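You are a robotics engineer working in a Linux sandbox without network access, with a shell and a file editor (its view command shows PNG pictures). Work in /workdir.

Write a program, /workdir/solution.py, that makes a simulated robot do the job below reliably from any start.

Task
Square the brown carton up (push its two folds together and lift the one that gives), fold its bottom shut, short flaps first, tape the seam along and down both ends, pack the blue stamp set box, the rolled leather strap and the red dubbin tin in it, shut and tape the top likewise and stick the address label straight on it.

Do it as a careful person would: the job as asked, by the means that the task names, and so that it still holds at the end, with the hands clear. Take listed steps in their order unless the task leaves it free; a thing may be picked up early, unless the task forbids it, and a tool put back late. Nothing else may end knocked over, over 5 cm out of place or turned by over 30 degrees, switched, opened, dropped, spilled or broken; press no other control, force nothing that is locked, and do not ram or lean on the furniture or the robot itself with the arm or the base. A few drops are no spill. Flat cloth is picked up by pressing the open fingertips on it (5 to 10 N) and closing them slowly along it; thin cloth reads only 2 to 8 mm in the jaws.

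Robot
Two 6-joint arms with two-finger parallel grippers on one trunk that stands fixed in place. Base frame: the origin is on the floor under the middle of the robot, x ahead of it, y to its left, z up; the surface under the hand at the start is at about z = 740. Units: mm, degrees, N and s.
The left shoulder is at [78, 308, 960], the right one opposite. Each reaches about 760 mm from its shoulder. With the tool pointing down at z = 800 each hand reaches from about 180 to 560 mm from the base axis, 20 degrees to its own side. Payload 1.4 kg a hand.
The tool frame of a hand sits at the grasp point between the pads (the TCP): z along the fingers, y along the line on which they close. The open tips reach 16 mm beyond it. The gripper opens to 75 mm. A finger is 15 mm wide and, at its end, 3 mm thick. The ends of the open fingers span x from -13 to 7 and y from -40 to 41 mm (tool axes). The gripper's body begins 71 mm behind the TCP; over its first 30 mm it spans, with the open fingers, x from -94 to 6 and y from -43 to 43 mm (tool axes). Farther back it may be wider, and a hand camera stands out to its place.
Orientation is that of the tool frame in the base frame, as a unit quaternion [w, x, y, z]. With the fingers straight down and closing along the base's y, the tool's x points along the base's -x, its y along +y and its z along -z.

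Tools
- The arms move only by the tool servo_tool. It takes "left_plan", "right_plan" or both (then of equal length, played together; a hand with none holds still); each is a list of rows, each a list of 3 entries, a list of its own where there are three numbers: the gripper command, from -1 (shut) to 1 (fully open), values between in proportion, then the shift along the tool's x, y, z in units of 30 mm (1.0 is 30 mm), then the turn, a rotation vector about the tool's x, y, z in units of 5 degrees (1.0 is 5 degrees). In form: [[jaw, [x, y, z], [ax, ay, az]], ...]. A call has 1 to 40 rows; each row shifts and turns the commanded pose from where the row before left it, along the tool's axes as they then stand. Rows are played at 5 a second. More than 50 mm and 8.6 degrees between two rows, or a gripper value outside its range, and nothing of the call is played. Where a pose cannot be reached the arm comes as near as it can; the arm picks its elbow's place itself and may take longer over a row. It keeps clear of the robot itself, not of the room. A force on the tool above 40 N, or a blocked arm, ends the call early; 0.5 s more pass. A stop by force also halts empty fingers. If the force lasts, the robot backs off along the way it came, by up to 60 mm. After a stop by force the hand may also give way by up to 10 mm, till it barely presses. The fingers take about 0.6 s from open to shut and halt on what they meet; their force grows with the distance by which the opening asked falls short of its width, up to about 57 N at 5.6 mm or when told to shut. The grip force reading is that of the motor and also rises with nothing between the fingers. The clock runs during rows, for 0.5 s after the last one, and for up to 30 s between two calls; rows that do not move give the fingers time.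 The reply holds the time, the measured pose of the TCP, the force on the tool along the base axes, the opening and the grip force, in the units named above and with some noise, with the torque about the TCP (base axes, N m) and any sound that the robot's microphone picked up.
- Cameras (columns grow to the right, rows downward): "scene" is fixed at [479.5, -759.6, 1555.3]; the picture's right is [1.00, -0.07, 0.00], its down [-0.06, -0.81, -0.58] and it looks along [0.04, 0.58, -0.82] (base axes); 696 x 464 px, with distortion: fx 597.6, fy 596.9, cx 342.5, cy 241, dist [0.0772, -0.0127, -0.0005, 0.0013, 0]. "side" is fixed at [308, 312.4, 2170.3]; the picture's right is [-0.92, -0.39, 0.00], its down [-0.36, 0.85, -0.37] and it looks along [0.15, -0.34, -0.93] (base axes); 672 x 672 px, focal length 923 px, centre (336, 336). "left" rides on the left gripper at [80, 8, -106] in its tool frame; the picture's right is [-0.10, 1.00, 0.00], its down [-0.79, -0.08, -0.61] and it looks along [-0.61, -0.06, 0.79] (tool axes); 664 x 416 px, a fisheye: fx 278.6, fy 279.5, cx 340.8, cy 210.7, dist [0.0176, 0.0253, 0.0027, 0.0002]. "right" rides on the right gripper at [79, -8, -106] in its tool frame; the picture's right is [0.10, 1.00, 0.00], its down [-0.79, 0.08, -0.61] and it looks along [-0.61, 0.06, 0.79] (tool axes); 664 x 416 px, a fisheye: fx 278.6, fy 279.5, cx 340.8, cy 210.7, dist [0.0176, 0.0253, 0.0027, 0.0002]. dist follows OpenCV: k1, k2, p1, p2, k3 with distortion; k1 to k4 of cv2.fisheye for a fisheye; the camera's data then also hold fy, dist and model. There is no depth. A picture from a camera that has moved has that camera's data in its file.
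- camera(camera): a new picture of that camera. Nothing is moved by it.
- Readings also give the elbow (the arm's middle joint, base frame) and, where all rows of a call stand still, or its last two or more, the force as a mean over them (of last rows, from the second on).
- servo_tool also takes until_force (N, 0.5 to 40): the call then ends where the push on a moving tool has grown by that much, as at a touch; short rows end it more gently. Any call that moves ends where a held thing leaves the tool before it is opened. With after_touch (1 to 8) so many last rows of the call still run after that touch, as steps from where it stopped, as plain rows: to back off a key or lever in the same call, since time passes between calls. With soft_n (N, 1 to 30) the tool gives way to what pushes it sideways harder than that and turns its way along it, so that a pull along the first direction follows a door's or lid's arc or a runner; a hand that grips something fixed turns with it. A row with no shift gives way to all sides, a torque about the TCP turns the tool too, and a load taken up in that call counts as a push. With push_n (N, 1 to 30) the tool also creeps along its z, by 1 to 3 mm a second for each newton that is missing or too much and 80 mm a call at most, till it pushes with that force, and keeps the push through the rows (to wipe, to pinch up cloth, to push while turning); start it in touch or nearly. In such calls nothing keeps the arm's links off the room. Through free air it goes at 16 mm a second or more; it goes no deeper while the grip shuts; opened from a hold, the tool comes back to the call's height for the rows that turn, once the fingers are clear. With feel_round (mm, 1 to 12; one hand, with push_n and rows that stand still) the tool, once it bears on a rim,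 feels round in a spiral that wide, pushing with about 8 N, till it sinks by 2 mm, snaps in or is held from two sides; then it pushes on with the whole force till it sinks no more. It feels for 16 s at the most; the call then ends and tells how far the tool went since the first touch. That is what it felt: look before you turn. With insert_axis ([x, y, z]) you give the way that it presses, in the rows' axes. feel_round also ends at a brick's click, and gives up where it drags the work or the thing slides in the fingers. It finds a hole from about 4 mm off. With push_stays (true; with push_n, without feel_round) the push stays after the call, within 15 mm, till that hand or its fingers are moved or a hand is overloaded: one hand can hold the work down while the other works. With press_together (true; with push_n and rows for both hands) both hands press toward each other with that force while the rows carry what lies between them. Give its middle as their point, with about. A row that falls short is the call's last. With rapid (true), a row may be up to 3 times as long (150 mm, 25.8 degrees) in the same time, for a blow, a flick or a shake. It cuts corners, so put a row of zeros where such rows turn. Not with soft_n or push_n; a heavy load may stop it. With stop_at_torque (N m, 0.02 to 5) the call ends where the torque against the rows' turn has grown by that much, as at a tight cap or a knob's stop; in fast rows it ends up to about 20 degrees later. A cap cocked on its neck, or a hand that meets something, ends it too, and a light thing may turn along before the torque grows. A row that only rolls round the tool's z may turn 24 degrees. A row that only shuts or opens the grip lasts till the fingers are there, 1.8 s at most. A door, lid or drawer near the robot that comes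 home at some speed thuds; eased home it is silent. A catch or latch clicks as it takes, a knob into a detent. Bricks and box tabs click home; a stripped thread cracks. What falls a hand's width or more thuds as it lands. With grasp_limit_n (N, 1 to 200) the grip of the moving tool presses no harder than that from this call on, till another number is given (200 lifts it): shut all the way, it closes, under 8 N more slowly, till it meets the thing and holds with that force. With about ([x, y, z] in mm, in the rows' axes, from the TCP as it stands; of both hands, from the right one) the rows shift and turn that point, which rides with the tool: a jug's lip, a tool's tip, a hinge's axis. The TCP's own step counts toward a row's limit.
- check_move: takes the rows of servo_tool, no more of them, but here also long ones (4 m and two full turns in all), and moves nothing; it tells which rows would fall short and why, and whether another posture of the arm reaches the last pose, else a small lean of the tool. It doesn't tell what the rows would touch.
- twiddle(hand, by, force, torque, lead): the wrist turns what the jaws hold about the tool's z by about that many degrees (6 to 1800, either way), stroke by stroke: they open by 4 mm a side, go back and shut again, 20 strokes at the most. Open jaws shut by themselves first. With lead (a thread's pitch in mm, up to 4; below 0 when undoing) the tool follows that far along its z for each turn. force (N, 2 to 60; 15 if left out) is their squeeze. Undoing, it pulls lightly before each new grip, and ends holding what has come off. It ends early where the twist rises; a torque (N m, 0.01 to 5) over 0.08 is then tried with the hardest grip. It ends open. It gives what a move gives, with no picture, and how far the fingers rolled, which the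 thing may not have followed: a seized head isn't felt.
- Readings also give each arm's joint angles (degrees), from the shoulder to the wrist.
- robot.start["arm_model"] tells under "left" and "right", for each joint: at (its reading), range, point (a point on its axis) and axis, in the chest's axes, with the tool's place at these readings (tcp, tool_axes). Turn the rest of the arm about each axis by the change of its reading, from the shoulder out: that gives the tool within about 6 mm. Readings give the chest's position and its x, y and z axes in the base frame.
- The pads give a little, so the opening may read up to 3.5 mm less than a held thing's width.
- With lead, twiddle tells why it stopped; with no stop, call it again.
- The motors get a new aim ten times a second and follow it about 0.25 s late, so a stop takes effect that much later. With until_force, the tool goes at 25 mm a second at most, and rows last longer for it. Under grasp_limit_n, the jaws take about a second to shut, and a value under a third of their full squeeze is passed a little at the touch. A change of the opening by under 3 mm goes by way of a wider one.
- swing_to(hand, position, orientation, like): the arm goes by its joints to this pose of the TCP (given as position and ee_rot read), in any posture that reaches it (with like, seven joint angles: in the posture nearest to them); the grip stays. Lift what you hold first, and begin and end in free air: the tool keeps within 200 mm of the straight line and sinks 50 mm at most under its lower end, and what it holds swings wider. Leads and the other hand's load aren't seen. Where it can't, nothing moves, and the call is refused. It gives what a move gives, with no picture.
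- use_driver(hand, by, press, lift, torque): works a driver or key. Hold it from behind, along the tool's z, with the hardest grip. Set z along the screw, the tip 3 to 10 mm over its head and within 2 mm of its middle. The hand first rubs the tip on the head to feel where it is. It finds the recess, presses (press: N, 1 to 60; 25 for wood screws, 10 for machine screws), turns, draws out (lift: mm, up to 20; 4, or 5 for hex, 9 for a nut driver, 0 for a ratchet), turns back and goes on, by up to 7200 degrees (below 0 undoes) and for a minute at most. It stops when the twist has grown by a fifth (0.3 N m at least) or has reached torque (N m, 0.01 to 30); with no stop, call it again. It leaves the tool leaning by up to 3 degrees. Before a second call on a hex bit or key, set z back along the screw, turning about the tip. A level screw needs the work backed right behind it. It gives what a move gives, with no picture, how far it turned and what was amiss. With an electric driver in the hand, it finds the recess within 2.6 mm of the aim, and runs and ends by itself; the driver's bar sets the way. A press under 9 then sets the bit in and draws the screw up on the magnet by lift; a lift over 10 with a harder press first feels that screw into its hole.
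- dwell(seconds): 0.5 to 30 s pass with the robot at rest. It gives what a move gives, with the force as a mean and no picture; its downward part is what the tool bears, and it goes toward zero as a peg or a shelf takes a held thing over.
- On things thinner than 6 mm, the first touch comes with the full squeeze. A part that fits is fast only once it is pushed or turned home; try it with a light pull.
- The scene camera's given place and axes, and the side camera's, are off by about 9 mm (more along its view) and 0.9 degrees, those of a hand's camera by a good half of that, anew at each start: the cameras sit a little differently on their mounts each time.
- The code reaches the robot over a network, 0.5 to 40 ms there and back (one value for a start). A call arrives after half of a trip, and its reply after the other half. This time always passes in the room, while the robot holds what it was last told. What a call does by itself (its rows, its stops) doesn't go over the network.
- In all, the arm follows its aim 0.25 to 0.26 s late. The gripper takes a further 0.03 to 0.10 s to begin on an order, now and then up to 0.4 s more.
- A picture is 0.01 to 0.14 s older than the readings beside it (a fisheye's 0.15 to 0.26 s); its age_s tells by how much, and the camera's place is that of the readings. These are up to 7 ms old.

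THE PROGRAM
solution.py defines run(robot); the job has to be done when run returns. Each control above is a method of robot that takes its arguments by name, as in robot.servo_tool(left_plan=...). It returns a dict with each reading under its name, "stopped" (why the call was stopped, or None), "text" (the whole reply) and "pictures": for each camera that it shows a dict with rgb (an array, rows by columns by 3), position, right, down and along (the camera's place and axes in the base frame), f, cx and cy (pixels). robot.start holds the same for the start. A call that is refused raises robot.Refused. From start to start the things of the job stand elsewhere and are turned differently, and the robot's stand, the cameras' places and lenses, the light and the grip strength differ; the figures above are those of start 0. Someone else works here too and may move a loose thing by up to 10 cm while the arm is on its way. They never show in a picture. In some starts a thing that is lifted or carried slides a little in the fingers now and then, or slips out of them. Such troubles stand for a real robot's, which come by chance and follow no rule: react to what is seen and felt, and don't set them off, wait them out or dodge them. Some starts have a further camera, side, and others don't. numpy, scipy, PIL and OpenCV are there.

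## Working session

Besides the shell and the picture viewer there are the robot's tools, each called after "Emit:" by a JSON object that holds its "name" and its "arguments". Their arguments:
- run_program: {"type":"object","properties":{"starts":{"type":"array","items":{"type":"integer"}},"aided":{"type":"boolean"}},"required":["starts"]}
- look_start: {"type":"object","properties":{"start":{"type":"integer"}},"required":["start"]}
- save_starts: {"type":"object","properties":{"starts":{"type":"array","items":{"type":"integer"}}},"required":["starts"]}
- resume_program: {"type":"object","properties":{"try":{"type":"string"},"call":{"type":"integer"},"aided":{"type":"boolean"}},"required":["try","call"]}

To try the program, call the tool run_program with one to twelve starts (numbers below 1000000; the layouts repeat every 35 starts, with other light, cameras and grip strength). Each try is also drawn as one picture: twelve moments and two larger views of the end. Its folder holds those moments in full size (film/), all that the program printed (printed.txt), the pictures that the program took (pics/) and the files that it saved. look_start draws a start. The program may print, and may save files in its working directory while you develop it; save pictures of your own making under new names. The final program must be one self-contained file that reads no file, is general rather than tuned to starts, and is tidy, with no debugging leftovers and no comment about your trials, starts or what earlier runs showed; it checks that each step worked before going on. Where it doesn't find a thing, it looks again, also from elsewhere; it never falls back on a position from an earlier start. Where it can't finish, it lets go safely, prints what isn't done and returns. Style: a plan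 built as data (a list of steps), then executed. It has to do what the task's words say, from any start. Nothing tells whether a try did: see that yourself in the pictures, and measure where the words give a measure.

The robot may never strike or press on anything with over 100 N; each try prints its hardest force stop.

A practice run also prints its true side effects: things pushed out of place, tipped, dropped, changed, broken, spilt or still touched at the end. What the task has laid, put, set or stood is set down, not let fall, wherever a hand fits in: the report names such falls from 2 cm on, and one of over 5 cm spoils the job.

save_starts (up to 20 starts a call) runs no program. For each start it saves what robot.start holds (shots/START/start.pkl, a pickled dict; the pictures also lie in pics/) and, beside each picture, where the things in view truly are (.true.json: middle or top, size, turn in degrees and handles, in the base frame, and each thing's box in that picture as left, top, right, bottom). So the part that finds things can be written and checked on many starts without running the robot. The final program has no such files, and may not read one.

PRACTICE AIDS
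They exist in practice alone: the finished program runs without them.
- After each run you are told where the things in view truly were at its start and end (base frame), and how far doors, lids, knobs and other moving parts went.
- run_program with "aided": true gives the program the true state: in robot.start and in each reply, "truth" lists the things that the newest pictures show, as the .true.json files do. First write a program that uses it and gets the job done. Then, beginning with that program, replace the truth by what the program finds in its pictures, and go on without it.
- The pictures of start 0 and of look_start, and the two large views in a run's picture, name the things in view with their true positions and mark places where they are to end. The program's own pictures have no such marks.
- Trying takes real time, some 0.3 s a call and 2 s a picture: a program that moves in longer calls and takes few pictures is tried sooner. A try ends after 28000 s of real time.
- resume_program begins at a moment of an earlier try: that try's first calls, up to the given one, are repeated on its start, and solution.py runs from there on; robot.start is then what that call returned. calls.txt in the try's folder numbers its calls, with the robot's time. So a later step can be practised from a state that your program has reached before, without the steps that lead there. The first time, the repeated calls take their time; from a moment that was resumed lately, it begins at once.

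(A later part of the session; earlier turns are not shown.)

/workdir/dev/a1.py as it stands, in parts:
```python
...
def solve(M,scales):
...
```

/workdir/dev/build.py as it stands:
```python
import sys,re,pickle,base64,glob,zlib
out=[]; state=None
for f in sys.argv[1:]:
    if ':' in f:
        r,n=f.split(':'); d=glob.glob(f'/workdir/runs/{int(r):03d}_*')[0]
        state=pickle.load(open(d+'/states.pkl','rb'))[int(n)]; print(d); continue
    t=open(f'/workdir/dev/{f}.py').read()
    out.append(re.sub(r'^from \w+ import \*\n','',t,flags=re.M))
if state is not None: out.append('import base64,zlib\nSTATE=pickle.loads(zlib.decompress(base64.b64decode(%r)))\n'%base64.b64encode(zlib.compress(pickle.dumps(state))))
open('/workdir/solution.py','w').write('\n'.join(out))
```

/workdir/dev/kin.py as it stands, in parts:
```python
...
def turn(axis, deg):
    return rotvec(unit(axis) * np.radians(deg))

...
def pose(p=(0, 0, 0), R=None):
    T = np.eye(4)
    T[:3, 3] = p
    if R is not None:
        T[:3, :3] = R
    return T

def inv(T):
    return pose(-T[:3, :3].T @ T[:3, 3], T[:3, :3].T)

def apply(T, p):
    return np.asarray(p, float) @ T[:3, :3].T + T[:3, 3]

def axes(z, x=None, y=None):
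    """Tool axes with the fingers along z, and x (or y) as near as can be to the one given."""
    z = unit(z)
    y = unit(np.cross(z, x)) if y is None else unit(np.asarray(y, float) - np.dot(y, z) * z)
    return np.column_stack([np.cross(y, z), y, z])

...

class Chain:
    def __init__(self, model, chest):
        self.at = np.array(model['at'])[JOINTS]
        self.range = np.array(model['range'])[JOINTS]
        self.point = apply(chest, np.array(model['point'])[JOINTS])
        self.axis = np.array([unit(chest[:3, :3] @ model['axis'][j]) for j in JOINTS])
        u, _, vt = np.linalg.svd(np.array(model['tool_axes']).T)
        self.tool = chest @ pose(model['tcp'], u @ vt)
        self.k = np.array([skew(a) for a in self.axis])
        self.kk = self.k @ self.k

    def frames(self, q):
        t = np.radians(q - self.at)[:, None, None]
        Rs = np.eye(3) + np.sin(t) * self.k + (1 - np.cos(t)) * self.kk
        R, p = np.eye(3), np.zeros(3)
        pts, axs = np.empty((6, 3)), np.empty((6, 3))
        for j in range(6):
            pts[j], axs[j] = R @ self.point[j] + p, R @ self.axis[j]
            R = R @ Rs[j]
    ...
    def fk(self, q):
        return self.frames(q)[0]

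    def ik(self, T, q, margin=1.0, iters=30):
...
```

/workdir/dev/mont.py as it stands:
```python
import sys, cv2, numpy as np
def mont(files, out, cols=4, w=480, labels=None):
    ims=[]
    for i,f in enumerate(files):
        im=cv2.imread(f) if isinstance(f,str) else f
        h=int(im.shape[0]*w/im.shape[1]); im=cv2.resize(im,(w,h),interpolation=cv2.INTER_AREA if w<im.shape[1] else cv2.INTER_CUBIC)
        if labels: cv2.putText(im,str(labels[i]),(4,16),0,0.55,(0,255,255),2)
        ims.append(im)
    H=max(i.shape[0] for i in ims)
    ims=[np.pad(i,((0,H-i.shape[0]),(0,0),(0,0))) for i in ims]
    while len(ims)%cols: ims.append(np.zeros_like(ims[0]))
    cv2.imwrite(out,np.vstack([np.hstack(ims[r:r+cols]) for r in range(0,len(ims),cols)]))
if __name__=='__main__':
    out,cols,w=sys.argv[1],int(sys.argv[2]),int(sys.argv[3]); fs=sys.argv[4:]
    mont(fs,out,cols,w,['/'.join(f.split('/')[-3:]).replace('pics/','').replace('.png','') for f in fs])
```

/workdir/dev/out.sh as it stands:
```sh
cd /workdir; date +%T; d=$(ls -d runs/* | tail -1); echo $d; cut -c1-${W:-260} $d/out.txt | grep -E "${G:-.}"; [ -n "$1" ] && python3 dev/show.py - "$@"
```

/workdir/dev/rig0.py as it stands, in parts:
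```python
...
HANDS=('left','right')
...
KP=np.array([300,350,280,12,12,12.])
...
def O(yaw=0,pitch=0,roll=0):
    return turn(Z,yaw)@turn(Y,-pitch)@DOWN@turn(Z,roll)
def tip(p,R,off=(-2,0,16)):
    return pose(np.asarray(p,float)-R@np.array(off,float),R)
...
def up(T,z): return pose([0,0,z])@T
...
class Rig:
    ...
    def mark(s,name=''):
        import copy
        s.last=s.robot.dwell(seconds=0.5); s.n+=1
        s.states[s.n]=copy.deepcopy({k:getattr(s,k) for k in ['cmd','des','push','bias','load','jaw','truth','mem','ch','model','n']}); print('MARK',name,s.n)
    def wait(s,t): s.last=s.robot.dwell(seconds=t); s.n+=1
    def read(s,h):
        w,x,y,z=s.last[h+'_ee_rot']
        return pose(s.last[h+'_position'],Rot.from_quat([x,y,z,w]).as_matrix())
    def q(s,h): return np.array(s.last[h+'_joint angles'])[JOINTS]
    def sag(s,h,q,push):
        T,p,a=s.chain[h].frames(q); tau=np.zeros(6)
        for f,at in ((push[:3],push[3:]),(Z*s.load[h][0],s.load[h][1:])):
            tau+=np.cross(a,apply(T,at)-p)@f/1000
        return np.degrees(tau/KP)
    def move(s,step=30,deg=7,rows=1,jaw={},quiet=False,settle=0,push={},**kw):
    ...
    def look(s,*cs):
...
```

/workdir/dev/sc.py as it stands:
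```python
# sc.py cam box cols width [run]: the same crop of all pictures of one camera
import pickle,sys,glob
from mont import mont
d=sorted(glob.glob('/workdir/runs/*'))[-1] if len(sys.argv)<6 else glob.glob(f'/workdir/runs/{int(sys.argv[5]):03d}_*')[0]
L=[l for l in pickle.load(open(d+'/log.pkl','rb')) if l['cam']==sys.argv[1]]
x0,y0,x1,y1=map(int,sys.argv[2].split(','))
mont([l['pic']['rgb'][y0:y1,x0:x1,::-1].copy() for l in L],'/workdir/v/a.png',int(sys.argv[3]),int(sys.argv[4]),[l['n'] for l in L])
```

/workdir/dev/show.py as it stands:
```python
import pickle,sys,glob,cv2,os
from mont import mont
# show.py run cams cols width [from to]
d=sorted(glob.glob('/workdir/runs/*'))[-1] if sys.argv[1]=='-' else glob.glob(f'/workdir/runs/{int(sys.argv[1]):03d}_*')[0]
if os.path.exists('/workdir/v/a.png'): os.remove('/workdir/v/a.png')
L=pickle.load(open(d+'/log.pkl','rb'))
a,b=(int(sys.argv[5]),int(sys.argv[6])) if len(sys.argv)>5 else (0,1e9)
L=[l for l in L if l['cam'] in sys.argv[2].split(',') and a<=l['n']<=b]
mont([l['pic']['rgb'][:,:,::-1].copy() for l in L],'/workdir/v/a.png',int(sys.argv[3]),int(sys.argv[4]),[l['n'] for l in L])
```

View /workdir/v/a.png

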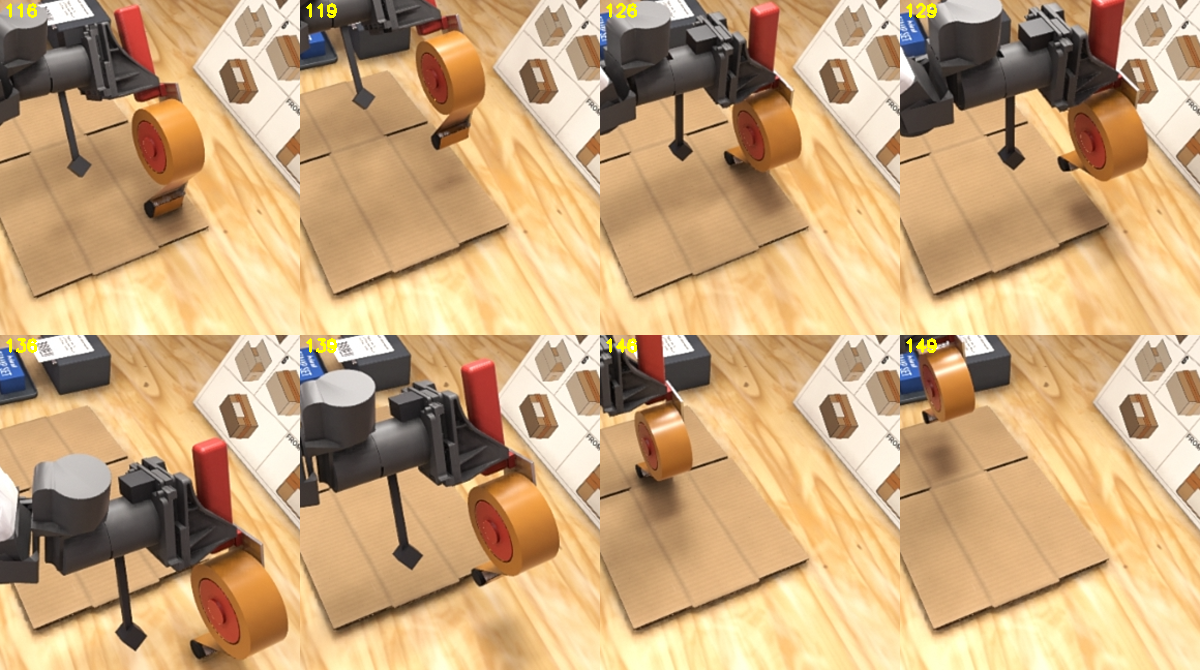

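```bash
cd /workdir
cat > dev/lay.py <<'E'
import json,glob,pickle
def truth(st):
    T={}
    for k in [st]+[s for s in (35,36,37,38,71,72,73,109,110,111,1001,2002,3003,4004,50005,60006,700007,800008) if s%35==st]:
        for f in glob.glob(f'/workdir/shots/{k}/pics/*.true.json'):
            for t in json.load(open(f))['things']: T[t['name']]=t
    return T
if __name__=='__main__':
  for s in range(35):
    T=truth(s); o=[]
    for k in ['brown carton','prize tray','label feeder','red tape gun']:
        t=T.get(k); o.append('%4d %4d %4d'%(*t['centre'][:2],t['yaw']+(90 if 'gun' not in k else 0)) if t else '      -       ')
    print('%2d'%s,' |'.join(o))
E
python3 dev/lay.py
```

```text
 0  484 -195    4 | 419   76    4 |      -        |      -       
 1  424  -41    6 | 383  225    0 | 563  194    1 |      -       
 2  387 -133   20 | 323  127    1 | 514   94    6 |      -       
 3  524 -115    5 | 483  175    0 |      -        |      -       
 4  477 -133  -12 | 414  109    5 |      -        |      -       
 5  424  -45    0 | 366  208    2 | 593  226  -27 |      -       
 6  437 -105   -5 | 375  126    0 |      -        |      -       
 7  481 -113   20 | 413  178    2 |      -        |      -       
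 8  476  -83    1 | 426  154   -1 |      -        |      -       
 9  419 -134    5 | 374  111    0 |      -        |      -       
10  481  -21  -18 | 433  225    0 | 630  218    7 |      -       
11  438 -179   -7 | 381   69   -2 |      -        |      -       
12  434 -118  -16 | 370  172   -3 | 580  135  -38 |      -       
13  475 -114    8 | 420  122   -6 |      -        |      -       
14  385 -134   -2 | 330  106    1 | 558   85    1 |      -       
15  485 -168  -12 |      -        |      -        |      -       
16  518 -211    4 | 482   69   -1 |      -        |      -       
17  433 -236    1 | 365   10    6 |      -        | 489 -616   23
18  378 -141    0 |      -        |      -        |      -       
19  527 -202  -17 | 468   67    7 |      -        |      -       
20  478 -173   10 | 433   75    0 |      -        |      -       
21  530 -219  -11 | 475   55   -3 |      -        |      -       
22  421 -222  -12 |      -        |      -        |      -       
23  529  -81   -7 | 473  155    7 |      -        |      -       
24  469 -106   -5 | 433  125    0 |      -        |      -       
25  522  -31   -2 | 468  204   -3 |      -        |      -       
26  469  -97   -5 | 419  166   -4 | 626  158  -11 |      -       
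27  431 -134    2 |      -        |      -        |      -       
28  420 -227   11 | 369   17    5 | 585   -6  -16 |      -       
29       -        | 460   69   -2 |      -        |      -       
30  428 -244  -15 | 368   11    1 | 606   12   -8 |      -       
31  375 -132    5 | 309  100   -1 |      -        |      -       
32  382 -183   -3 | 331   52   -1 | 530   69   -8 |      -       
33  476 -141    6 | 426  118    4 | 631  128    8 |      -       
34  437 -187    5 | 363   61   -3 | 592   71  -36 |      -       
```

```bash
cd /workdir; python3 - <<'E'
s=open('dev/rig0.py').read()
s=s.replace("    def sag(s,","""    def margin(s,h,Ts):
        c=s.chain[h]; q=c.at; m=99
        for i,T in enumerate(Ts):
            q,e=c.ik(T,q,iters=60)
            m=min(m,-e if e>1 else min((q-c.range[:,0]).min(),(c.range[:,1]-q).min(),(q[2]-2)/3))
        return m
    def sag(s,""")
open('dev/rig0.py','w').write(s)
E
cat > dev/e8.py <<'E'
from rig0 import *
def exp(g):
    c=g.truth['brown carton']
    B0=pose([*c['centre'][:2],826],turn(Z,c['yaw']+90))
    B=lambda a,z,y=-60:pose([440,y,z],turn(Y,a))
    path=[B0,B(0,836),B(20,872),B(45,905),B(70,908),B(90,890),B(90,877)]
    S={'left':1,'right':-1}
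    def H(h,b,k,d=0):
        z=[np.sin(np.radians(b)),-S[h]*np.cos(np.radians(b)),0]
        return tip([0,S[h]*(120+d),10],axes(z,y=k*Z))
    for h in HANDS:
        for k in (1,-1): print(h,k,[(b,int(g.margin(h,[P@H(h,b,k) for P in path]))) for b in range(0,61,10)])
E
python3 dev/build.py kin cam rig0 e8 10:75 && python3 dev/dry.py 1 v
```

```text
/workdir/runs/010_start1
left 1 [(0, -88), (10, -130), (20, -166), (30, -195), (40, -232), (50, -230), (60, -189)]
left -1 [(0, -219), (10, -38), (20, -63), (30, -103), (40, -144), (50, -174), (60, -211)]
right 1 [(0, -270), (10, -293), (20, -184), (30, -55), (40, -95), (50, -151), (60, -234)]
right -1 [(0, -386), (10, -358), (20, -420), (30, -202), (40, -285), (50, -321), (60, -336)]
```

```bash
cd /workdir; cat > /tmp/k.py <<'E'
import sys; sys.path.insert(0,'/workdir/dev')
from kin import *
import pickle,glob
np.set_printoptions(precision=3,suppress=True,linewidth=200)
for st,h in ((1,'left'),(7,'right')):
    d=pickle.load(open(f'/workdir/shots/{st}/start.pkl','rb'))
    c=Chain(d['arm_model'][h],pose(d['chest position'],np.array(d['chest axes']).T))
    T,p,a=c.frames(np.array([0,0,90,0,90,0.]))
    print(d['chest position'],d['chest axes'][0]);print(np.c_[p,a]); print(T[:3])
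E
python3 /tmp/k.py
```

```text
[0.1, -0.0, 959.8] [1.0, -0.0004, 0.0]
[[  60.22   299.976  918.9      0.       0.      -1.   ]
 [  80.185  299.96   959.8      0.       1.       0.   ]
 [  80.195  299.963 1223.766    0.       1.       0.   ]
 [ 325.214  299.836 1283.837    0.       1.       0.   ]
 [ 399.208  299.855 1323.332   -0.       0.       1.   ]
 [ 434.516  299.791 1283.787   -1.       0.      -0.   ]]
[[   0.       0.       1.     565.552]
 [  -0.       1.      -0.     299.769]
 [  -1.      -0.       0.    1239.79 ]]
[-0.0, -0.1, 959.9] [1.0, -0.0004, 0.0]
[[  59.88  -300.124  919.       0.       0.       1.   ]
 [  79.921 -300.11   959.9      0.       1.       0.   ]
 [  79.885 -300.159 1223.855    0.       1.      -0.   ]
 [ 324.884 -300.255 1283.974    0.       1.       0.   ]
 [ 398.88  -300.291 1323.41     0.      -0.      -1.   ]
 [ 434.191 -300.28  1283.999    1.      -0.       0.   ]]
[[   0.       0.001    1.     565.254]
 [  -0.       1.      -0.001 -300.335]
 [  -1.      -0.       0.    1239.963]]
```

```bash
cd /workdir; python3 - <<'E'
s=open('dev/kin.py').read()
a=s.index("    def ik(")
s=s[:a]+'''    def solve(self, T):
        """Joint angles, degrees of slack to the nearest limit, and elbow and wrist points, for tool poses."""
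        T = np.asarray(T)
        R = T[..., :3, :3]
        wrist = T[..., :3, 3] + R @ self.wrist
        w = wrist - self.base
        az = np.arctan2(w[..., 1], w[..., 0])
        out = np.stack([np.cos(az), np.sin(az), 0 * az], -1)
        side = np.stack([-np.sin(az), np.cos(az), 0 * az], -1)
        s = np.einsum('...i,...ij->...j', side, R)
        pitch = np.arctan2(-R[..., 2, 2], (out * R[..., 2]).sum(-1))
        r = np.hypot(w[..., 0], w[..., 1]) - self.link * np.cos(pitch) - self.offset
        h = w[..., 2] + self.link * np.sin(pitch)
        a, b = self.upper, self.fore
        c = (r * r + h * h - a * a - b * b) / (2 * a * b)
        bend = np.arccos(np.clip(c, -1, 1))
        lift = np.arctan2(r, h) - np.arctan2(b * np.sin(bend), a + b * np.cos(bend))
        q = np.degrees(np.stack([az, lift, bend + self.crank - np.pi / 2, pitch - lift - bend - self.crank + np.pi / 2,
                                 np.arcsin(np.clip(s[..., 2], -1, 1)), np.arctan2(s[..., 0], s[..., 1])], -1))
        q = q * self.sign + self.NEUTRAL
        slack = np.minimum(q - self.range[:, 0], self.range[:, 1] - q).min(-1)
        slack = np.minimum(slack, (a + b - np.hypot(r, h)) * 0.7)
        elbow = self.base + out * (self.offset + a * np.sin(lift))[..., None] + Z * (a * np.cos(lift))[..., None]
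        knuckle = self.base + out * (self.offset + r)[..., None] + Z * h[..., None]
        return q, slack, np.stack([elbow, knuckle, wrist], -2)

    def ik(self, T, q=None, **kw):
        q, slack, _ = self.solve(T)
        return q, (0 if slack > 0 else 2 - slack)
'''
s=s.replace("class Chain:\n","class Chain:\n    NEUTRAL = np.array([0, 0, 90, 0, 90, 0.0])\n\n")
s=s.replace("        self.kk = self.k @ self.k\n","""        self.kk = self.k @ self.k
        T, p, a = self.frames(self.NEUTRAL)
        self.base = np.r_[p[0, :2], p[1, 2]]
        self.offset, self.link = p[1, 0] - p[0, 0], p[4, 0] - p[3, 0]
        self.upper, self.fore = np.linalg.norm(p[2] - p[1]), np.linalg.norm(p[3] - p[2])
        self.crank = np.arctan2(p[3, 2] - p[2, 2], p[3, 0] - p[2, 0])
        self.wrist = apply(inv(T), [p[4, 0], p[5, 1], p[5, 2]])
        self.sign = np.sign([a[0, 2], a[1, 1], a[2, 1], a[3, 1], a[4, 2], a[5, 0]])
""")
open('dev/kin.py','w').write(s)
s=open('dev/rig0.py').read()
a=s.index("    def margin("); b=s.index("    def sag(")
s=s[:a]+"    def margin(s,h,Ts): return s.chain[h].solve(Ts)[1].min()\n"+s[b:]
open('dev/rig0.py','w').write(s)
E
cat >> /tmp/k.py <<'E'
    for _ in range(3):
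        q=np.random.uniform([-60,0,30,-80,10,-110],[60,80,150,80,170,110]); print(c.solve(c.fk(q))[0]-q)
E
python3 /tmp/k.py | tail -3; cat >> dev/e8.py <<'E'
    for h in HANDS:
        for k in (1,-1): print(h,k,'\n',g.chain[h].solve([P@H(h,30,k) for P in path])[0].round())
E
python3 dev/build.py kin cam rig0 e8 10:75 && python3 dev/dry.py 1 v
```

```text
[-0.02  -0.002  0.002 -0.009 -0.001  0.003]
[-0.026 -0.01   0.014 -0.009  0.    -0.008]
[-0.027 -0.004  0.001 -0.003  0.002 -0.002]
/workdir/runs/010_start1
left 1 [(0, -15), (10, -19), (20, -23), (30, -27), (40, -29), (50, -29), (60, -26)]
left -1 [(0, -62), (10, -10), (20, -11), (30, -17), (40, -21), (50, -24), (60, -28)]
right 1 [(0, -147), (10, -118), (20, -125), (30, -13), (40, -20), (50, -27), (60, -35)]
right -1 [(0, -159), (10, -147), (20, -156), (30, -32), (40, -38), (50, -43), (60, -45)]
left 1 
 [[  38.   62.  141. -112.   78.  -90.]
 [  22.   60.  145. -115.   52.  -90.]
 [  21.   31.  150.  -78.   51.  -81.]
 [  19.   11.  138.  -29.   45.  -71.]
 [  17.   16.  118.    5.   39.  -65.]
 [  15.   28.  101.   27.   33.  -62.]
 [  15.   29.  102.   25.   33.  -62.]]
left -1 
 [[  23.   61.  134. -105.   63.   90.]
 [  11.   58.  133. -101.   41.   90.]
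 [  10.   40.  136.  -71.   40.   96.]
 [  10.   27.  129.  -31.   38.  102.]
 [   9.   28.  117.    1.   34.  106.]
 [   9.   36.  105.   23.   31.  107.]
 [   9.   38.  106.   21.   31.  107.]]
right 1 
 [[ -16.   64.  111.  -85.    4.   90.]
 [ -10.   58.  133. -101.   20.   90.]
 [ -10.   37.  135.  -53.   21.   80.]
 [ -10.   27.  122.    1.   24.   73.]
 [  -9.   33.  106.   37.   28.   72.]
 [  -9.   43.   93.   58.   31.   73.]
 [  -9.   45.   94.   56.   31.   73.]]
right -1 
 [[ -15.   61.  132. -103.    5.  -90.]
 [  -4.   61.  149. -120.   26.  -90.]
 [  -4.   26.  154.  -67.   27.  -93.]
 [  -3.    8.  136.   -5.   28.  -95.]
 [  -3.   17.  112.   35.   29.  -95.]
 [  -2.   32.   93.   59.   30.  -95.]
 [  -2.   33.   94.   57.   30.  -95.]]
```

```bash
cd /workdir; cat > dev/e8.py <<'E'
from rig0 import *
def exp(g):
    c=g.truth['brown carton']
    B0=pose([*c['centre'][:2],826],turn(Z,c['yaw']+90))
    B=lambda a,z,y=-60:pose([440,y,z],turn(Y,a))
    path=[B0,B(0,836),B(20,872),B(45,905),B(70,908),B(90,890),B(90,877)]
    S={'left':1,'right':-1}
    def H(h,b,k,f,d=0):
        z=[np.sin(np.radians(b)),-S[h]*np.cos(np.radians(b)),0]
        return tip([0,S[h]*(120+d),10],turn(Y,f)@axes(z,y=k*Z))
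    par={}
    for h in HANDS:
        r=sorted([(int(g.margin(h,[P@H(h,b,k,f) for P in path])),b,k,f) for b in range(10,61,10) for k in (1,-1) for f in range(0,61,10)])[::-1]
        print(h,r[:5]); par[h]=r[0][1:]
    at=lambda P,d=0:{h:P@H(h,*par[h],d) for h in HANDS}
    g.move(**{h:up(g.des[h],80) for h in HANDS},jaw={'left':1,'right':1},quiet=True)
    g.move(**at(up(B0,60),50),quiet=True)
    g.move(**at(B0,20),settle=2)
    g.move(**at(B0,3),step=5)
    P=lambda n:{h:-S[h]*n*Y for h in HANDS}
    g.move(push=P(5)); g.look('side')
    for p in path[1:]:
        g.move(**at(p,3),step=10,deg=4); g.look('scene')
    g.move(push=P(0)); g.move(**at(p,40),step=8); g.look('scene','side'); g.mark()
E
python3 dev/build.py kin cam rig0 e8 10:75 && python3 dev/dry.py 1 v | head -3;python3 dev/dry.py 1
```

```text
/workdir/runs/010_start1
left [(12, 20, 1, 40), (9, 40, -1, 30), (9, 30, 1, 30), (9, 30, -1, 30), (6, 60, -1, 20)]
right [(7, 40, 1, 20), (7, 30, 1, 20), (5, 50, 1, 20), (4, 30, 1, 10), (2, 60, 1, 20)]
80 l 429,45,838 e 0,0,0 0,0,0 F 0,0,1 w 75
dry ok
```

Emit:
{"name": "resume_program", "arguments": {"try": "010_start1", "call": 75, "aided": true}}

```text
start 1: the program ran to its end; ended at 118 s after 25 calls; force stops 0; side effects: none; picture: runs/017_start1/film.png
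truly, at the start (base frame, mm): brown carton middle [424.0, -41.0, 742.0], turned -84.0 degrees; blue stamp set box middle [429.0, 225.0, 762.0], turned -90.0 degrees; brown carton inside top [380.0, -46.0, 828.0], turned -84.0 degrees; rolled leather strap middle [341.0, 268.0, 760.0], turned -90.0 degrees; red dubbin tin middle [341.0, 182.0, 764.0], turned -90.0 degrees; address label middle [537.0, 193.0, 815.0], turned -89.0 degrees; brown carton left bottom flap middle [331.0, -15.0, 749.0], turned to 0.0 degrees (shut 90.0, open 0.0); brown carton front bottom flap middle [331.0, -51.0, 742.0], turned to 0.0 degrees (shut 90.0, open 0.0); brown carton back bottom flap middle [348.0, -220.0, 752.0], turned to 0.0 degrees (shut 90.0, open 0.0); brown carton left wall middle [421.0, -7.0, 749.0], turned to 2.0 degrees (shut 90.0, open 0.0); brown carton right bottom flap middle [355.0, -254.0, 745.0], turned to -0.0 degrees (shut 90.0, open 0.0); brown carton back wall middle [441.0, -211.0, 752.0], turned to 178.0 degrees (shut 90.0, open 0.0); brown carton right wall middle [445.0, -246.0, 745.0], turned to 2.0 degrees (shut 90.0, open 0.0); brown carton left top flap middle [510.0, 2.0, 749.0], turned to 0.0 degrees (shut 90.0, open 0.0); brown carton front top flap middle [518.0, -32.0, 742.0], turned to 0.0 degrees (shut 90.0, open 0.0); brown carton back top flap middle [535.0, -201.0, 752.0], turned to 0.0 degrees (shut 90.0, open 0.0)
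truly, at the end (base frame, mm): brown carton middle [348.0, -58.0, 876.0], turned -84.0 degrees; blue stamp set box middle [429.0, 225.0, 762.0], turned -90.0 degrees; brown carton inside top [434.0, -49.0, 921.0], turned -84.0 degrees; rolled leather strap middle [341.0, 268.0, 760.0], turned -90.0 degrees; red dubbin tin middle [341.0, 182.0, 764.0], turned -90.0 degrees; address label middle [537.0, 193.0, 815.0], turned -89.0 degrees; brown carton right wall middle [448.0, -180.0, 876.0], turned to 83.4 degrees (shut 90.0, open 0.0); brown carton left wall middle [422.0, 63.0, 876.0], turned to 83.4 degrees (shut 90.0, open 0.0); brown carton right bottom flap middle [447.0, -180.0, 966.0], turned to -0.0 degrees (shut 90.0, open 0.0); brown carton left bottom flap middle [422.0, 63.0, 966.0], turned to -0.0 degrees (shut 90.0, open 0.0); brown carton left top flap middle [422.0, 63.0, 787.0], turned to -0.0 degrees (shut 90.0, open 0.0); brown carton right top flap middle [447.0, -180.0, 787.0], turned to -0.0 degrees (shut 90.0, open 0.0); label feeder middle [563.0, 194.0, 777.0], turned -89.0 degrees; brown carton back wall middle [522.0, -59.0, 876.0], turned to 96.6 degrees (shut 90.0, open 0.0); prize tray middle [383.0, 225.0, 746.0], turned -90.0 degrees; brown carton back bottom flap middle [522.0, -59.0, 970.0], turned to 0.0 degrees (shut 90.0, open 0.0)
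truly, parts that move: brown carton left bottom flap turns from 90 (shut) to 0 (open) degrees: 0 at the start, 0 to 0 on the way, -0 at the end; brown carton front bottom flap turns from 90 (shut) to 0 (open) degrees: 0 at the start, 0 to 1.1 on the way, 1 at the end; brown carton back bottom flap turns from 90 (shut) to 0 (open) degrees: 0 at the start, 0 to 0 on the way, 0 at the end; brown carton left wall turns from 90 (shut) to 0 (open) degrees: 2 at the start, 2 to 135.1 on the way, 83.4 at the end; brown carton right bottom flap turns from 90 (shut) to 0 (open) degrees: -0 at the start, -0 to -0 on the way, -0 at the end; brown carton back wall turns from 90 (shut) to 0 (open) degrees: 178 at the start, 45 to 178 on the way, 96.6 at the end; brown carton right wall turns from 90 (shut) to 0 (open) degrees: 2 at the start, 2 to 135.1 on the way, 83.4 at the end; brown carton left top flap turns from 90 (shut) to 0 (open) degrees: 0 at the start, 0 to 0 on the way, -0 at the end
```

```bash
cd /workdir; sh dev/out.sh; python3 dev/sc.py scene 150,40,560,420 4 300
```

```text
16:43:24
runs/017_start1
left [(12, 20, 1, 40), (9, 40, -1, 30), (9, 30, 1, 30), (9, 30, -1, 30), (6, 60, -1, 20)]
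right [(7, 40, 1, 20), (7, 30, 1, 20), (5, 50, 1, 20), (4, 30, 1, 10), (2, 60, 1, 20)]
80 l 431,44,843 e 2,-1,4 0,-1,0 F 1,1,0 w 75
80 r 478,-259,841 e 4,0,1 0,-1,0 F -2,2,1 w 75
81 l 434,30,844 e 2,2,5 0,-1,1 F -3,6,4 w 75
81 r 476,-247,837 e 5,-5,-3 0,0,-1 F 2,-6,-1 w 75
82 l 434,29,845 e 2,1,7 0,-1,1 F -4,10,2 w 75
82 r 478,-246,837 e 6,-4,-3 -1,0,-2 F 3,-7,-1 w 75
  LOOK 83 ton 465,-108,742 y-79 t0 babf=0 batf=0 baw=89 fbf=1 lbf=0 ltf=0 lw=91 rbf=0 rtf=0 rw=91
84 l 443,83,847 e 6,4,-1 1,0,2 F -1,7,-3 w 75
84 r 430,-197,845 e 1,-3,-5 0,1,0 F 1,-8,-2 w 75
  LOOK 85 ton 445,-59,747 y-91 t3 baw=91 lw=88 rw=88
86 l 448,83,883 e 6,4,-2 1,-1,1 F 0,8,-2 w 75
86 r 439,-196,888 e 5,-2,-1 -1,-1,-1 F 2,-9,-2 w 75
  LOOK 87 ton 421,-58,786 y-89 t18 baw=93 lw=86 rw=86
88 l 452,81,915 e 5,3,-1 1,-2,1 F -3,8,1 w 75
88 r 449,-197,922 e 7,-3,-1 -1,-2,-1 F 1,-10,0 w 75
  LOOK 89 ton 388,-60,834 y-87 t42
90 l 456,80,915 e 6,2,1 1,-3,0 F -3,7,2 w 75
90 r 456,-198,922 e 7,-4,-1 -1,-2,0 F -2,-8,0 w 75
  LOOK 91 ton 364,-60,865 y-86 t66
92 l 453,80,893 e 0,1,1 0,-1,0 F -5,8,0 w 75
92 r 460,-197,899 e 6,-3,-3 -1,-2,-1 F -1,-8,-1 w 75
  LOOK 93 ton 351,-59,876 y-84 t87 baw=96 lw=83 rw=83
94 l 448,80,888 e -4,2,8 0,1,0 F 0,9,3 w 75
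94 r 456,-197,892 e 1,-3,4 -1,1,-1 F 0,-13,5 w 75
  LOOK 95 ton 346,-59,876 y-84 t90
96 l 450,81,886 e -3,3,7 -1,2,1 F 1,6,3 w 75
96 r 457,-197,892 e 3,-3,4 0,0,-1 F 2,-9,5 w 75
97 l 453,115,881 e 1,-1,2 -1,0,1 F -4,-1,0 w 75
97 r 457,-230,890 e 3,1,2 0,0,-1 F -3,2,0 w 75
  LOOK 99 ton 348,-58,876 y-84 t90 baw=96 lw=83 rw=83
MARK  100
```

View /workdir/v/a.png

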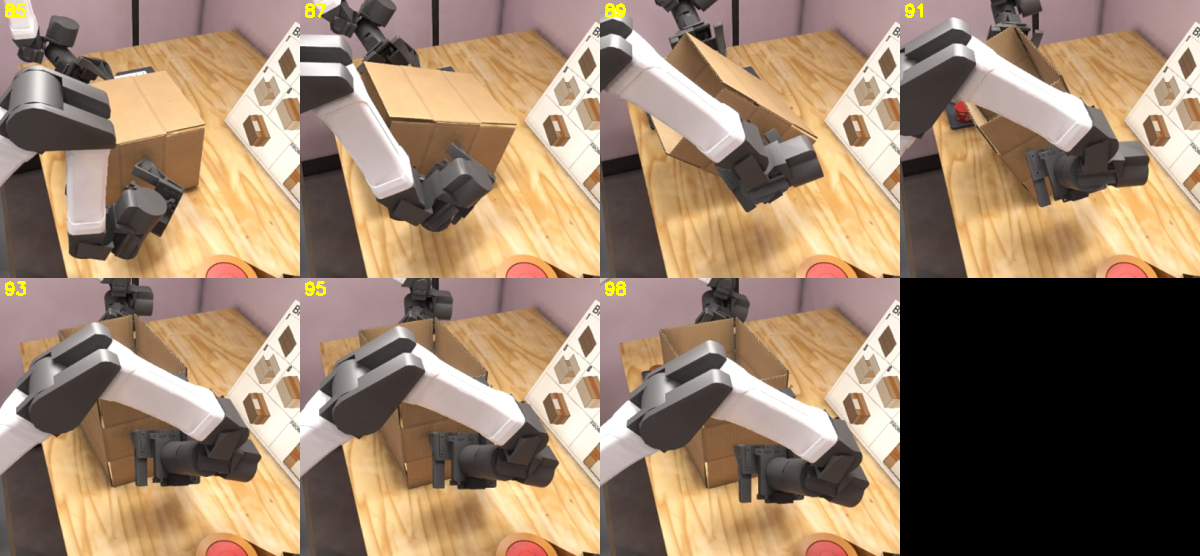

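```bash
cd /workdir
cat > dev/e9.py <<'E'
from rig0 import *
def exp(g):
    S={'left':1,'right':-1}
    B=pose([435,-58,923],turn(Z,0))
    def H(a,r=60,o=4,p=30):
        t=np.radians(a)
        return {h:B@tip([-13*S[h],S[h]*(122-r*np.sin(t)+o*np.cos(t)),r*np.cos(t)+o*np.sin(t)],O(-90*S[h],p)) for h in HANDS}
    g.move(**{h:pose([0,S[h]*30,60])@g.des[h] for h in HANDS},quiet=True,jaw={'left':0,'right':0})
    g.move(**H(0,60,30,55),quiet=True)
    g.move(**H(0,60,8,55),settle=1)
    pit=lambda a:np.interp(a,[0,90,150],[55,35,20])
    def arc(a,b):
        P=[H(x,p=pit(x)) for x in np.linspace(a,b,7)]
        g.move(**{h:[p[h] for p in P] for h in HANDS},step=8,quiet=b<a)
    arc(0,45); g.look('side')
    for top in (90,110,130,150):
        arc(45 if top==90 else 10,top); g.wait(2); g.look('side')
        arc(top,10); g.wait(2); g.look('side','scene'); g.mark()
    g.wait(20); g.look('side')
E
python3 dev/build.py kin cam rig0 e9 17:100 && python3 dev/dry.py 1
```

```text
/workdir/runs/017_start1
Traceback
    g.move(**{h:pose([0,S[h]*30,60])@g.des[h] for h in HANDS},quiet=True,jaw={'left':0,'right':0})
    if e>1.5 or (qc<r[:,0]).any() or (qc>r[:,1]).any(): raise RuntimeError(f'{h} out of reach {T[:3,3]} {qc} {e}')
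RuntimeError: left out of reach [452.3 125.7 899.8] [  4.2  59.4  57.   93.6  17.6 -79.4] 7.641461849748595
```

```bash
cd /workdir; python3 - <<'E'
s=open('dev/rig0.py').read()
s=s.replace("    def sag(s,","""    def swing(s,**kw):
        for h in HANDS:
            if h in kw:
                c=s.chain[h]; q=c.solve([s.des[h],kw[h]])[0]
                kw[h]=[c.fk(q[0]+(q[1]-q[0])*t) for t in np.arange(1,8)/8]+[kw[h]]
        s.move(**{'quiet':True,**kw})
    def sag(s,""")
open('dev/rig0.py','w').write(s)
s=open('dev/e9.py').read()
s=s.replace("g.move(**{h:pose([0,S[h]*30,60])@g.des[h] for h in HANDS},quiet=True,jaw={'left':0,'right':0})\n    g.move(**H(0,60,30,55),quiet=True)","g.swing(**H(0,60,50,55),jaw={'left':0,'right':0})")
open('dev/e9.py','w').write(s)
E
python3 dev/build.py kin cam rig0 e9 17:100 && python3 dev/dry.py 1
```

```text
/workdir/runs/017_start1
Traceback
    g.swing(**H(0,60,50,55),jaw={'left':0,'right':0})
    s.move(**{'quiet':True,**kw})
    if e>1.5 or (qc<r[:,0]).any() or (qc>r[:,1]).any(): raise RuntimeError(f'{h} out of reach {T[:3,3]} {qc} {e}')
RuntimeError: right out of reach [ 415.2 -246.2  956.2] [ -9.3  38.7  71.5  88.   39.  -42.5] 2.0240302999544326
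```

```bash
cd /workdir; sed -i "s/O(-90\*S\[h\],p)/O(-70 if h=='left' else 60,p)/; s/jaw={'left':0,'right':0}/jaw={'left':-1,'right':-1}/; s/\[55,35,20\]/[55,35,25]/" dev/e9.py; python3 dev/build.py kin cam rig0 e9 17:100 && python3 dev/dry.py 1
```

```text
/workdir/runs/017_start1
dry ok
```

Emit:
{"name": "resume_program", "arguments": {"try": "017_start1", "call": 100, "aided": true}}

```text
start 1: the program ran to its end; ended at 207 s after 39 calls; force stops 0; side effects: none; picture: runs/018_start1/film.png
truly, at the start (base frame, mm): brown carton middle [424.0, -41.0, 742.0], turned -84.0 degrees; blue stamp set box middle [429.0, 225.0, 762.0], turned -90.0 degrees; brown carton inside top [380.0, -46.0, 828.0], turned -84.0 degrees; rolled leather strap middle [341.0, 268.0, 760.0], turned -90.0 degrees; red dubbin tin middle [341.0, 182.0, 764.0], turned -90.0 degrees; address label middle [537.0, 193.0, 815.0], turned -89.0 degrees; brown carton left bottom flap middle [331.0, -15.0, 749.0], turned to 0.0 degrees (shut 90.0, open 0.0); brown carton front bottom flap middle [331.0, -51.0, 742.0], turned to 0.0 degrees (shut 90.0, open 0.0); brown carton back bottom flap middle [348.0, -220.0, 752.0], turned to 0.0 degrees (shut 90.0, open 0.0); brown carton left wall middle [421.0, -7.0, 749.0], turned to 2.0 degrees (shut 90.0, open 0.0); brown carton right bottom flap middle [355.0, -254.0, 745.0], turned to -0.0 degrees (shut 90.0, open 0.0); brown carton back wall middle [441.0, -211.0, 752.0], turned to 178.0 degrees (shut 90.0, open 0.0); brown carton right wall middle [445.0, -246.0, 745.0], turned to 2.0 degrees (shut 90.0, open 0.0); brown carton left top flap middle [510.0, 2.0, 749.0], turned to 0.0 degrees (shut 90.0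, open 0.0); brown carton front top flap middle [518.0, -32.0, 742.0], turned to 0.0 degrees (shut 90.0, open 0.0); brown carton back top flap middle [535.0, -201.0, 752.0], turned to 0.0 degrees (shut 90.0, open 0.0)
truly, at the end (base frame, mm): brown carton middle [355.0, -66.0, 876.0], turned -83.0 degrees; blue stamp set box middle [429.0, 225.0, 762.0], turned -90.0 degrees; brown carton inside top [441.0, -56.0, 921.0], turned -83.0 degrees; rolled leather strap middle [341.0, 268.0, 760.0], turned -90.0 degrees; red dubbin tin middle [341.0, 182.0, 764.0], turned -90.0 degrees; address label middle [537.0, 193.0, 815.0], turned -89.0 degrees; brown carton right bottom flap middle [452.0, -137.0, 929.0], turned to 82.2 degrees (shut 90.0, open 0.0); brown carton left bottom flap middle [431.0, 20.0, 931.0], turned to 80.0 degrees (shut 90.0, open 0.0); brown carton right wall middle [456.0, -180.0, 876.0], turned to 87.7 degrees (shut 90.0, open 0.0); brown carton left wall middle [427.0, 62.0, 876.0], turned to 87.7 degrees (shut 90.0, open 0.0); brown carton front bottom flap middle [354.0, -66.0, 970.0], turned to -1.4 degrees (shut 90.0, open 0.0); brown carton back bottom flap middle [529.0, -52.0, 970.0], turned to -1.5 degrees (shut 90.0, open 0.0); brown carton back wall middle [528.0, -52.0, 876.0], turned to 92.3 degrees (shut 90.0, open 0.0); brown carton right top flap middle [456.0, -180.0, 787.0], turned to -0.0 degrees (shut 90.0, open 0.0); brown carton left top flap middle [427.0, 62.0, 787.0], turned to -0.0 degrees (shut 90.0, open 0.0); brown carton front top flap middle [355.0, -66.0, 783.0], turned to 0.3 degrees (shut 90.0, open 0.0)
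truly, parts that move: brown carton left bottom flap turns from 90 (shut) to 0 (open) degrees: 0 at the start, 0 to 138 on the way, 80 at the end; brown carton front bottom flap turns from 90 (shut) to 0 (open) degrees: 0 at the start, -2.8 to 1 on the way, -1.4 at the end; brown carton back bottom flap turns from 90 (shut) to 0 (open) degrees: 0 at the start, -2.4 to 0 on the way, -1.5 at the end; brown carton left wall turns from 90 (shut) to 0 (open) degrees: 2 at the start, 2 to 91.1 on the way, 87.7 at the end; brown carton right bottom flap turns from 90 (shut) to 0 (open) degrees: -0 at the start, -0 to 141.5 on the way, 82.2 at the end; brown carton back wall turns from 90 (shut) to 0 (open) degrees: 178 at the start, 88.9 to 178 on the way, 92.3 at the end; brown carton right wall turns from 90 (shut) to 0 (open) degrees: 2 at the start, 2 to 91.1 on the way, 87.7 at the end; brown carton left top flap turns from 90 (shut) to 0 (open) degrees: 0 at the start, 0 to 0 on the way, -0 at the end
```

```bash
cd /workdir; sh dev/out.sh; python3 dev/sc.py side 180,130,530,480 5 240
```

```text
16:49:10
runs/018_start1
103 l 419,85,992 e 2,0,1 0,0,0 F 2,0,1 w 0
103 r 443,-200,991 e 2,0,0 0,0,-1 F 2,-1,1 w 0
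104 l 422,38,981 e 4,2,3 0,-2,0 F -2,4,3 w 0
104 r 452,-158,982 e 10,-6,3 -2,-3,-1 F -2,-5,2 w 0
  LOOK 105 ton 354,-61,876 y-83 t90 babf=-2 baw=97 fbf=-2 ftf=0 lbf=37 ltf=0 lw=82 rbf=35 rtf=0 rw=82
106 l 428,13,946 e 10,-1,7 -1,-3,0 F 0,3,3 w 0
106 r 450,-132,945 e 8,-2,6 0,-3,0 F -2,-3,7 w 0
  LOOK 108 ton 357,-66,876 y-83 t90 baw=92 fbf=-1 lbf=81 lw=87 rbf=83 rw=87
  LOOK 112 ton 352,-67,876 y-83 t90 fbf=-1 ftf=2 lbf=44 rbf=46
MARK  113
114 l 424,11,926 e 6,-5,7 -2,-1,0 F -2,1,3 w 0
114 r 447,-128,924 e 4,3,5 1,-1,1 F -1,1,3 w 0
  LOOK 116 ton 356,-66,876 y-83 t90 ftf=0 lbf=102 rbf=105
  LOOK 120 ton 354,-66,876 y-83 t90 ftf=0 lbf=57 rbf=59
MARK  121
122 l 421,15,909 e 2,-9,8 -3,-1,0 F 0,-2,2 w 0
122 r 447,-131,907 e 3,8,6 3,-1,0 F -2,2,3 w 0
  LOOK 124 ton 355,-66,876 y-83 t90 ftf=0 lbf=119 rbf=122
  LOOK 128 lbf=68 rbf=70
MARK  129
130 l 422,27,895 e 3,-11,8 -3,-1,0 F -2,-2,2 w 0
130 r 448,-144,891 e 4,10,5 3,-1,1 F -1,2,4 w 0
  LOOK 132 lbf=138 rbf=141
  LOOK 136 lbf=80 rbf=82
MARK  137
  LOOK 139 
```

View /workdir/v/a.png

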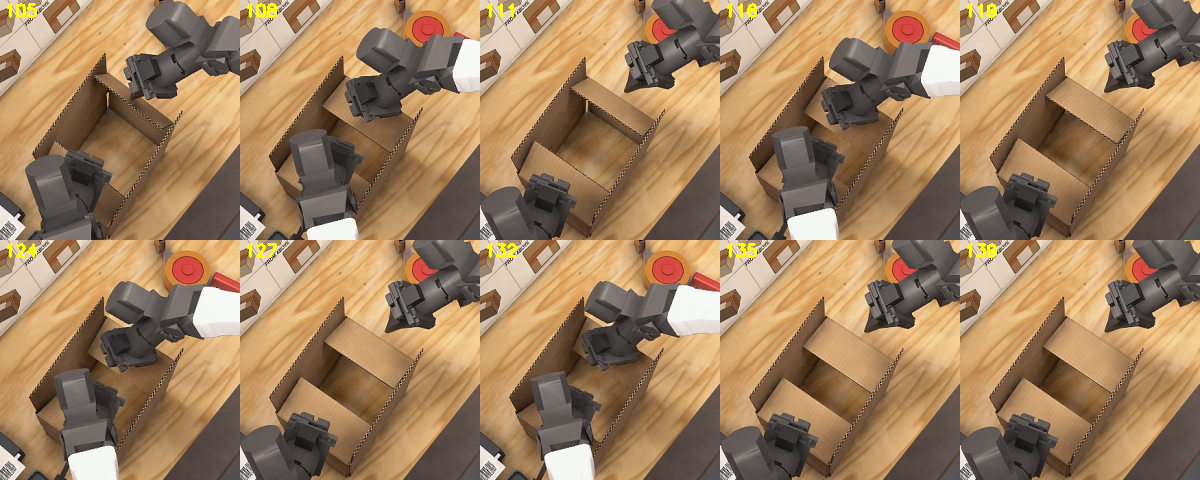

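```bash
cd /workdir
cat > dev/e10.py <<'E'
from rig0 import *
def exp(g):
    S={'left':1,'right':-1}
    B=pose([441,-59,927],turn(Z,6))
    def H(a,r=60,o=5):
        t=np.radians(a)
        return {h:B@tip([S[h]*(87-r*np.sin(t)+o*np.cos(t)),S[h]*8,r*np.cos(t)+o*np.sin(t)],O(-75,52) if h=='left' else O(55,45)) for h in HANDS}
    g.move(**{h:up(g.des[h],45) for h in HANDS},quiet=True)
    g.move(**H(0,105,25),quiet=True)
    g.move(**H(0,65,22),settle=1)
    def arc(a,b):
        P=[H(x,o=5+15*max(0,1-x/50)) for x in np.linspace(a,b,7)]
        g.move(**{h:[p[h] for p in P] for h in HANDS},step=8,quiet=b<a)
    arc(0,45); g.look('side')
    for t in (1,10,30,90):
        arc(45 if t==1 else 25,105)
        while t>0: g.wait(min(t,30)); t-=30
        g.look('side')
        arc(105,25); g.wait(2); g.look('side','scene'); g.mark()
    g.wait(30); g.look('side')
E
python3 dev/build.py kin cam rig0 e10 18:137 && python3 dev/dry.py 1
```

```text
/workdir/runs/018_start1
dry ok
```

Emit:
{"name": "resume_program", "arguments": {"try": "018_start1", "call": 137, "aided": true}}

```text
start 1: the program ran to its end; ended at 401 s after 42 calls; force stops 0; side effects: none; picture: runs/019_start1/film.png
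truly, at the start (base frame, mm): brown carton middle [424.0, -41.0, 742.0], turned -84.0 degrees; blue stamp set box middle [429.0, 225.0, 762.0], turned -90.0 degrees; brown carton inside top [380.0, -46.0, 828.0], turned -84.0 degrees; rolled leather strap middle [341.0, 268.0, 760.0], turned -90.0 degrees; red dubbin tin middle [341.0, 182.0, 764.0], turned -90.0 degrees; address label middle [537.0, 193.0, 815.0], turned -89.0 degrees; brown carton left bottom flap middle [331.0, -15.0, 749.0], turned to 0.0 degrees (shut 90.0, open 0.0); brown carton front bottom flap middle [331.0, -51.0, 742.0], turned to 0.0 degrees (shut 90.0, open 0.0); brown carton back bottom flap middle [348.0, -220.0, 752.0], turned to 0.0 degrees (shut 90.0, open 0.0); brown carton left wall middle [421.0, -7.0, 749.0], turned to 2.0 degrees (shut 90.0, open 0.0); brown carton right bottom flap middle [355.0, -254.0, 745.0], turned to -0.0 degrees (shut 90.0, open 0.0); brown carton back wall middle [441.0, -211.0, 752.0], turned to 178.0 degrees (shut 90.0, open 0.0); brown carton right wall middle [445.0, -246.0, 745.0], turned to 2.0 degrees (shut 90.0, open 0.0); brown carton left top flap middle [510.0, 2.0, 749.0], turned to 0.0 degrees (shut 90.0, open 0.0); brown carton front top flap middle [518.0, -32.0, 742.0], turned to 0.0 degrees (shut 90.0, open 0.0); brown carton back top flap middle [535.0, -201.0, 752.0], turned to 0.0 degrees (shut 90.0, open 0.0)
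truly, at the end (base frame, mm): brown carton middle [430.0, -77.0, 876.0], turned -66.0 degrees; blue stamp set box middle [429.0, 225.0, 762.0], turned -90.0 degrees; rolled leather strap middle [341.0, 268.0, 760.0], turned -90.0 degrees; red dubbin tin middle [341.0, 182.0, 764.0], turned -90.0 degrees; address label middle [537.0, 193.0, 815.0], turned -89.0 degrees; brown carton back bottom flap middle [567.0, -22.0, 961.0], turned to 36.6 degrees (shut 90.0, open 0.0); brown carton front bottom flap middle [433.0, -76.0, 970.0], turned to 3.8 degrees (shut 90.0, open 0.0); brown carton left bottom flap middle [477.0, 27.0, 928.0], turned to 83.6 degrees (shut 90.0, open 0.0); brown carton right bottom flap middle [543.0, -116.0, 924.0], turned to 88.4 degrees (shut 90.0, open 0.0); brown carton back wall middle [591.0, -12.0, 876.0], turned to 91.9 degrees (shut 90.0, open 0.0); brown carton left wall middle [461.0, 67.0, 876.0], turned to 88.1 degrees (shut 90.0, open 0.0); brown carton right wall middle [560.0, -156.0, 876.0], turned to 88.1 degrees (shut 90.0, open 0.0); brown carton front top flap middle [427.0, -78.0, 783.0], turned to -3.7 degrees (shut 90.0, open 0.0); brown carton back top flap middle [585.0, -14.0, 782.0], turned to 7.5 degrees (shut 90.0, open 0.0); brown carton left top flap middle [460.0, 68.0, 786.0], turned to -1.2 degrees (shut 90.0, open 0.0); brown carton right top flap middle [559.0, -155.0, 786.0], turned to 1.2 degrees (shut 90.0, open 0.0)
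truly, parts that move: brown carton left bottom flap turns from 90 (shut) to 0 (open) degrees: 0 at the start, 0 to 138 on the way, 83.6 at the end; brown carton front bottom flap turns from 90 (shut) to 0 (open) degrees: 0 at the start, -2.8 to 15.3 on the way, 3.8 at the end; brown carton back bottom flap turns from 90 (shut) to 0 (open) degrees: 0 at the start, -2.4 to 36.9 on the way, 36.6 at the end; brown carton left wall turns from 90 (shut) to 0 (open) degrees: 2 at the start, 2 to 89.6 on the way, 88.1 at the end; brown carton right bottom flap turns from 90 (shut) to 0 (open) degrees: -0 at the start, -0 to 141.5 on the way, 88.4 at the end; brown carton back wall turns from 90 (shut) to 0 (open) degrees: 178 at the start, 90.4 to 178 on the way, 91.9 at the end; brown carton right wall turns from 90 (shut) to 0 (open) degrees: 2 at the start, 2 to 89.6 on the way, 88.1 at the end; brown carton left top flap turns from 90 (shut) to 0 (open) degrees: 0 at the start, -2 to 0 on the way, -1.2 at the end
```

```bash
cd /workdir; sh dev/out.sh; python3 dev/sc.py side 180,130,530,480 5 240
```

```text
16:54:59
runs/019_start1
141 l 543,-27,999 e 0,0,-1 0,0,0 F -1,1,-1 w 0
141 r 330,-87,1003 e 3,2,1 0,-1,0 F 0,-1,0 w 0
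142 l 515,-29,1000 e 31,4,18 0,-9,2 F 10,4,5 w 0
142 r 360,-78,979 e -27,5,-5 2,7,1 F -12,-3,5 w 0
  LOOK 143 ton 356,-68,876 y-83 t90 babf=17 batf=3 baw=90 fbf=13 ftf=-1 lbf=80 lw=89 rbf=82 rtf=0 rw=89
144 l 530,-35,990 e 67,0,66 -4,-21,5 F 6,11,19 w 0
144 r 376,-67,933 e -32,14,7 5,7,4 F -15,-3,16 w 0
  LOOK 146 ton 382,-66,873 y-85 t90 babf=21 fbf=15 ftf=-16 lbf=82 ltf=-1 rbf=83 rtf=2
  LOOK 150 ton 369,-81,876 y-76 t90 babf=18 batf=6 baw=90 fbf=5 ftf=-1 lbf=79 ltf=-1 lw=89 rw=89
MARK  151
152 l 530,-30,990 e 68,5,65 -3,-21,6 F 8,12,19 w 0
152 r 381,-72,932 e -27,9,6 3,6,4 F -18,-7,20 w 0
  LOOK 154 ton 428,-76,876 y-69 t90 babf=36 batf=7 baw=91 fbf=3 ftf=-4 lbf=83 lw=88 rbf=88 rw=88
  LOOK 158 ton 429,-77,876 y-67 t90 fbf=3 rtf=1
MARK  159
160 l 464,-34,930 e 1,1,6 0,-1,0 F 2,1,3 w 0
160 r 408,-82,930 e 0,-1,4 0,0,0 F -2,-2,3 w 0
  LOOK 162 
  LOOK 166 
MARK  167
168 l 464,-32,932 e 1,3,8 0,-1,0 F 2,2,2 w 0
168 r 408,-81,929 e 0,0,3 0,0,0 F -2,-2,4 w 0
  LOOK 172 fbf=4
  LOOK 176 ton 430,-77,876 y-66 t90
MARK  177
  LOOK 179 
```

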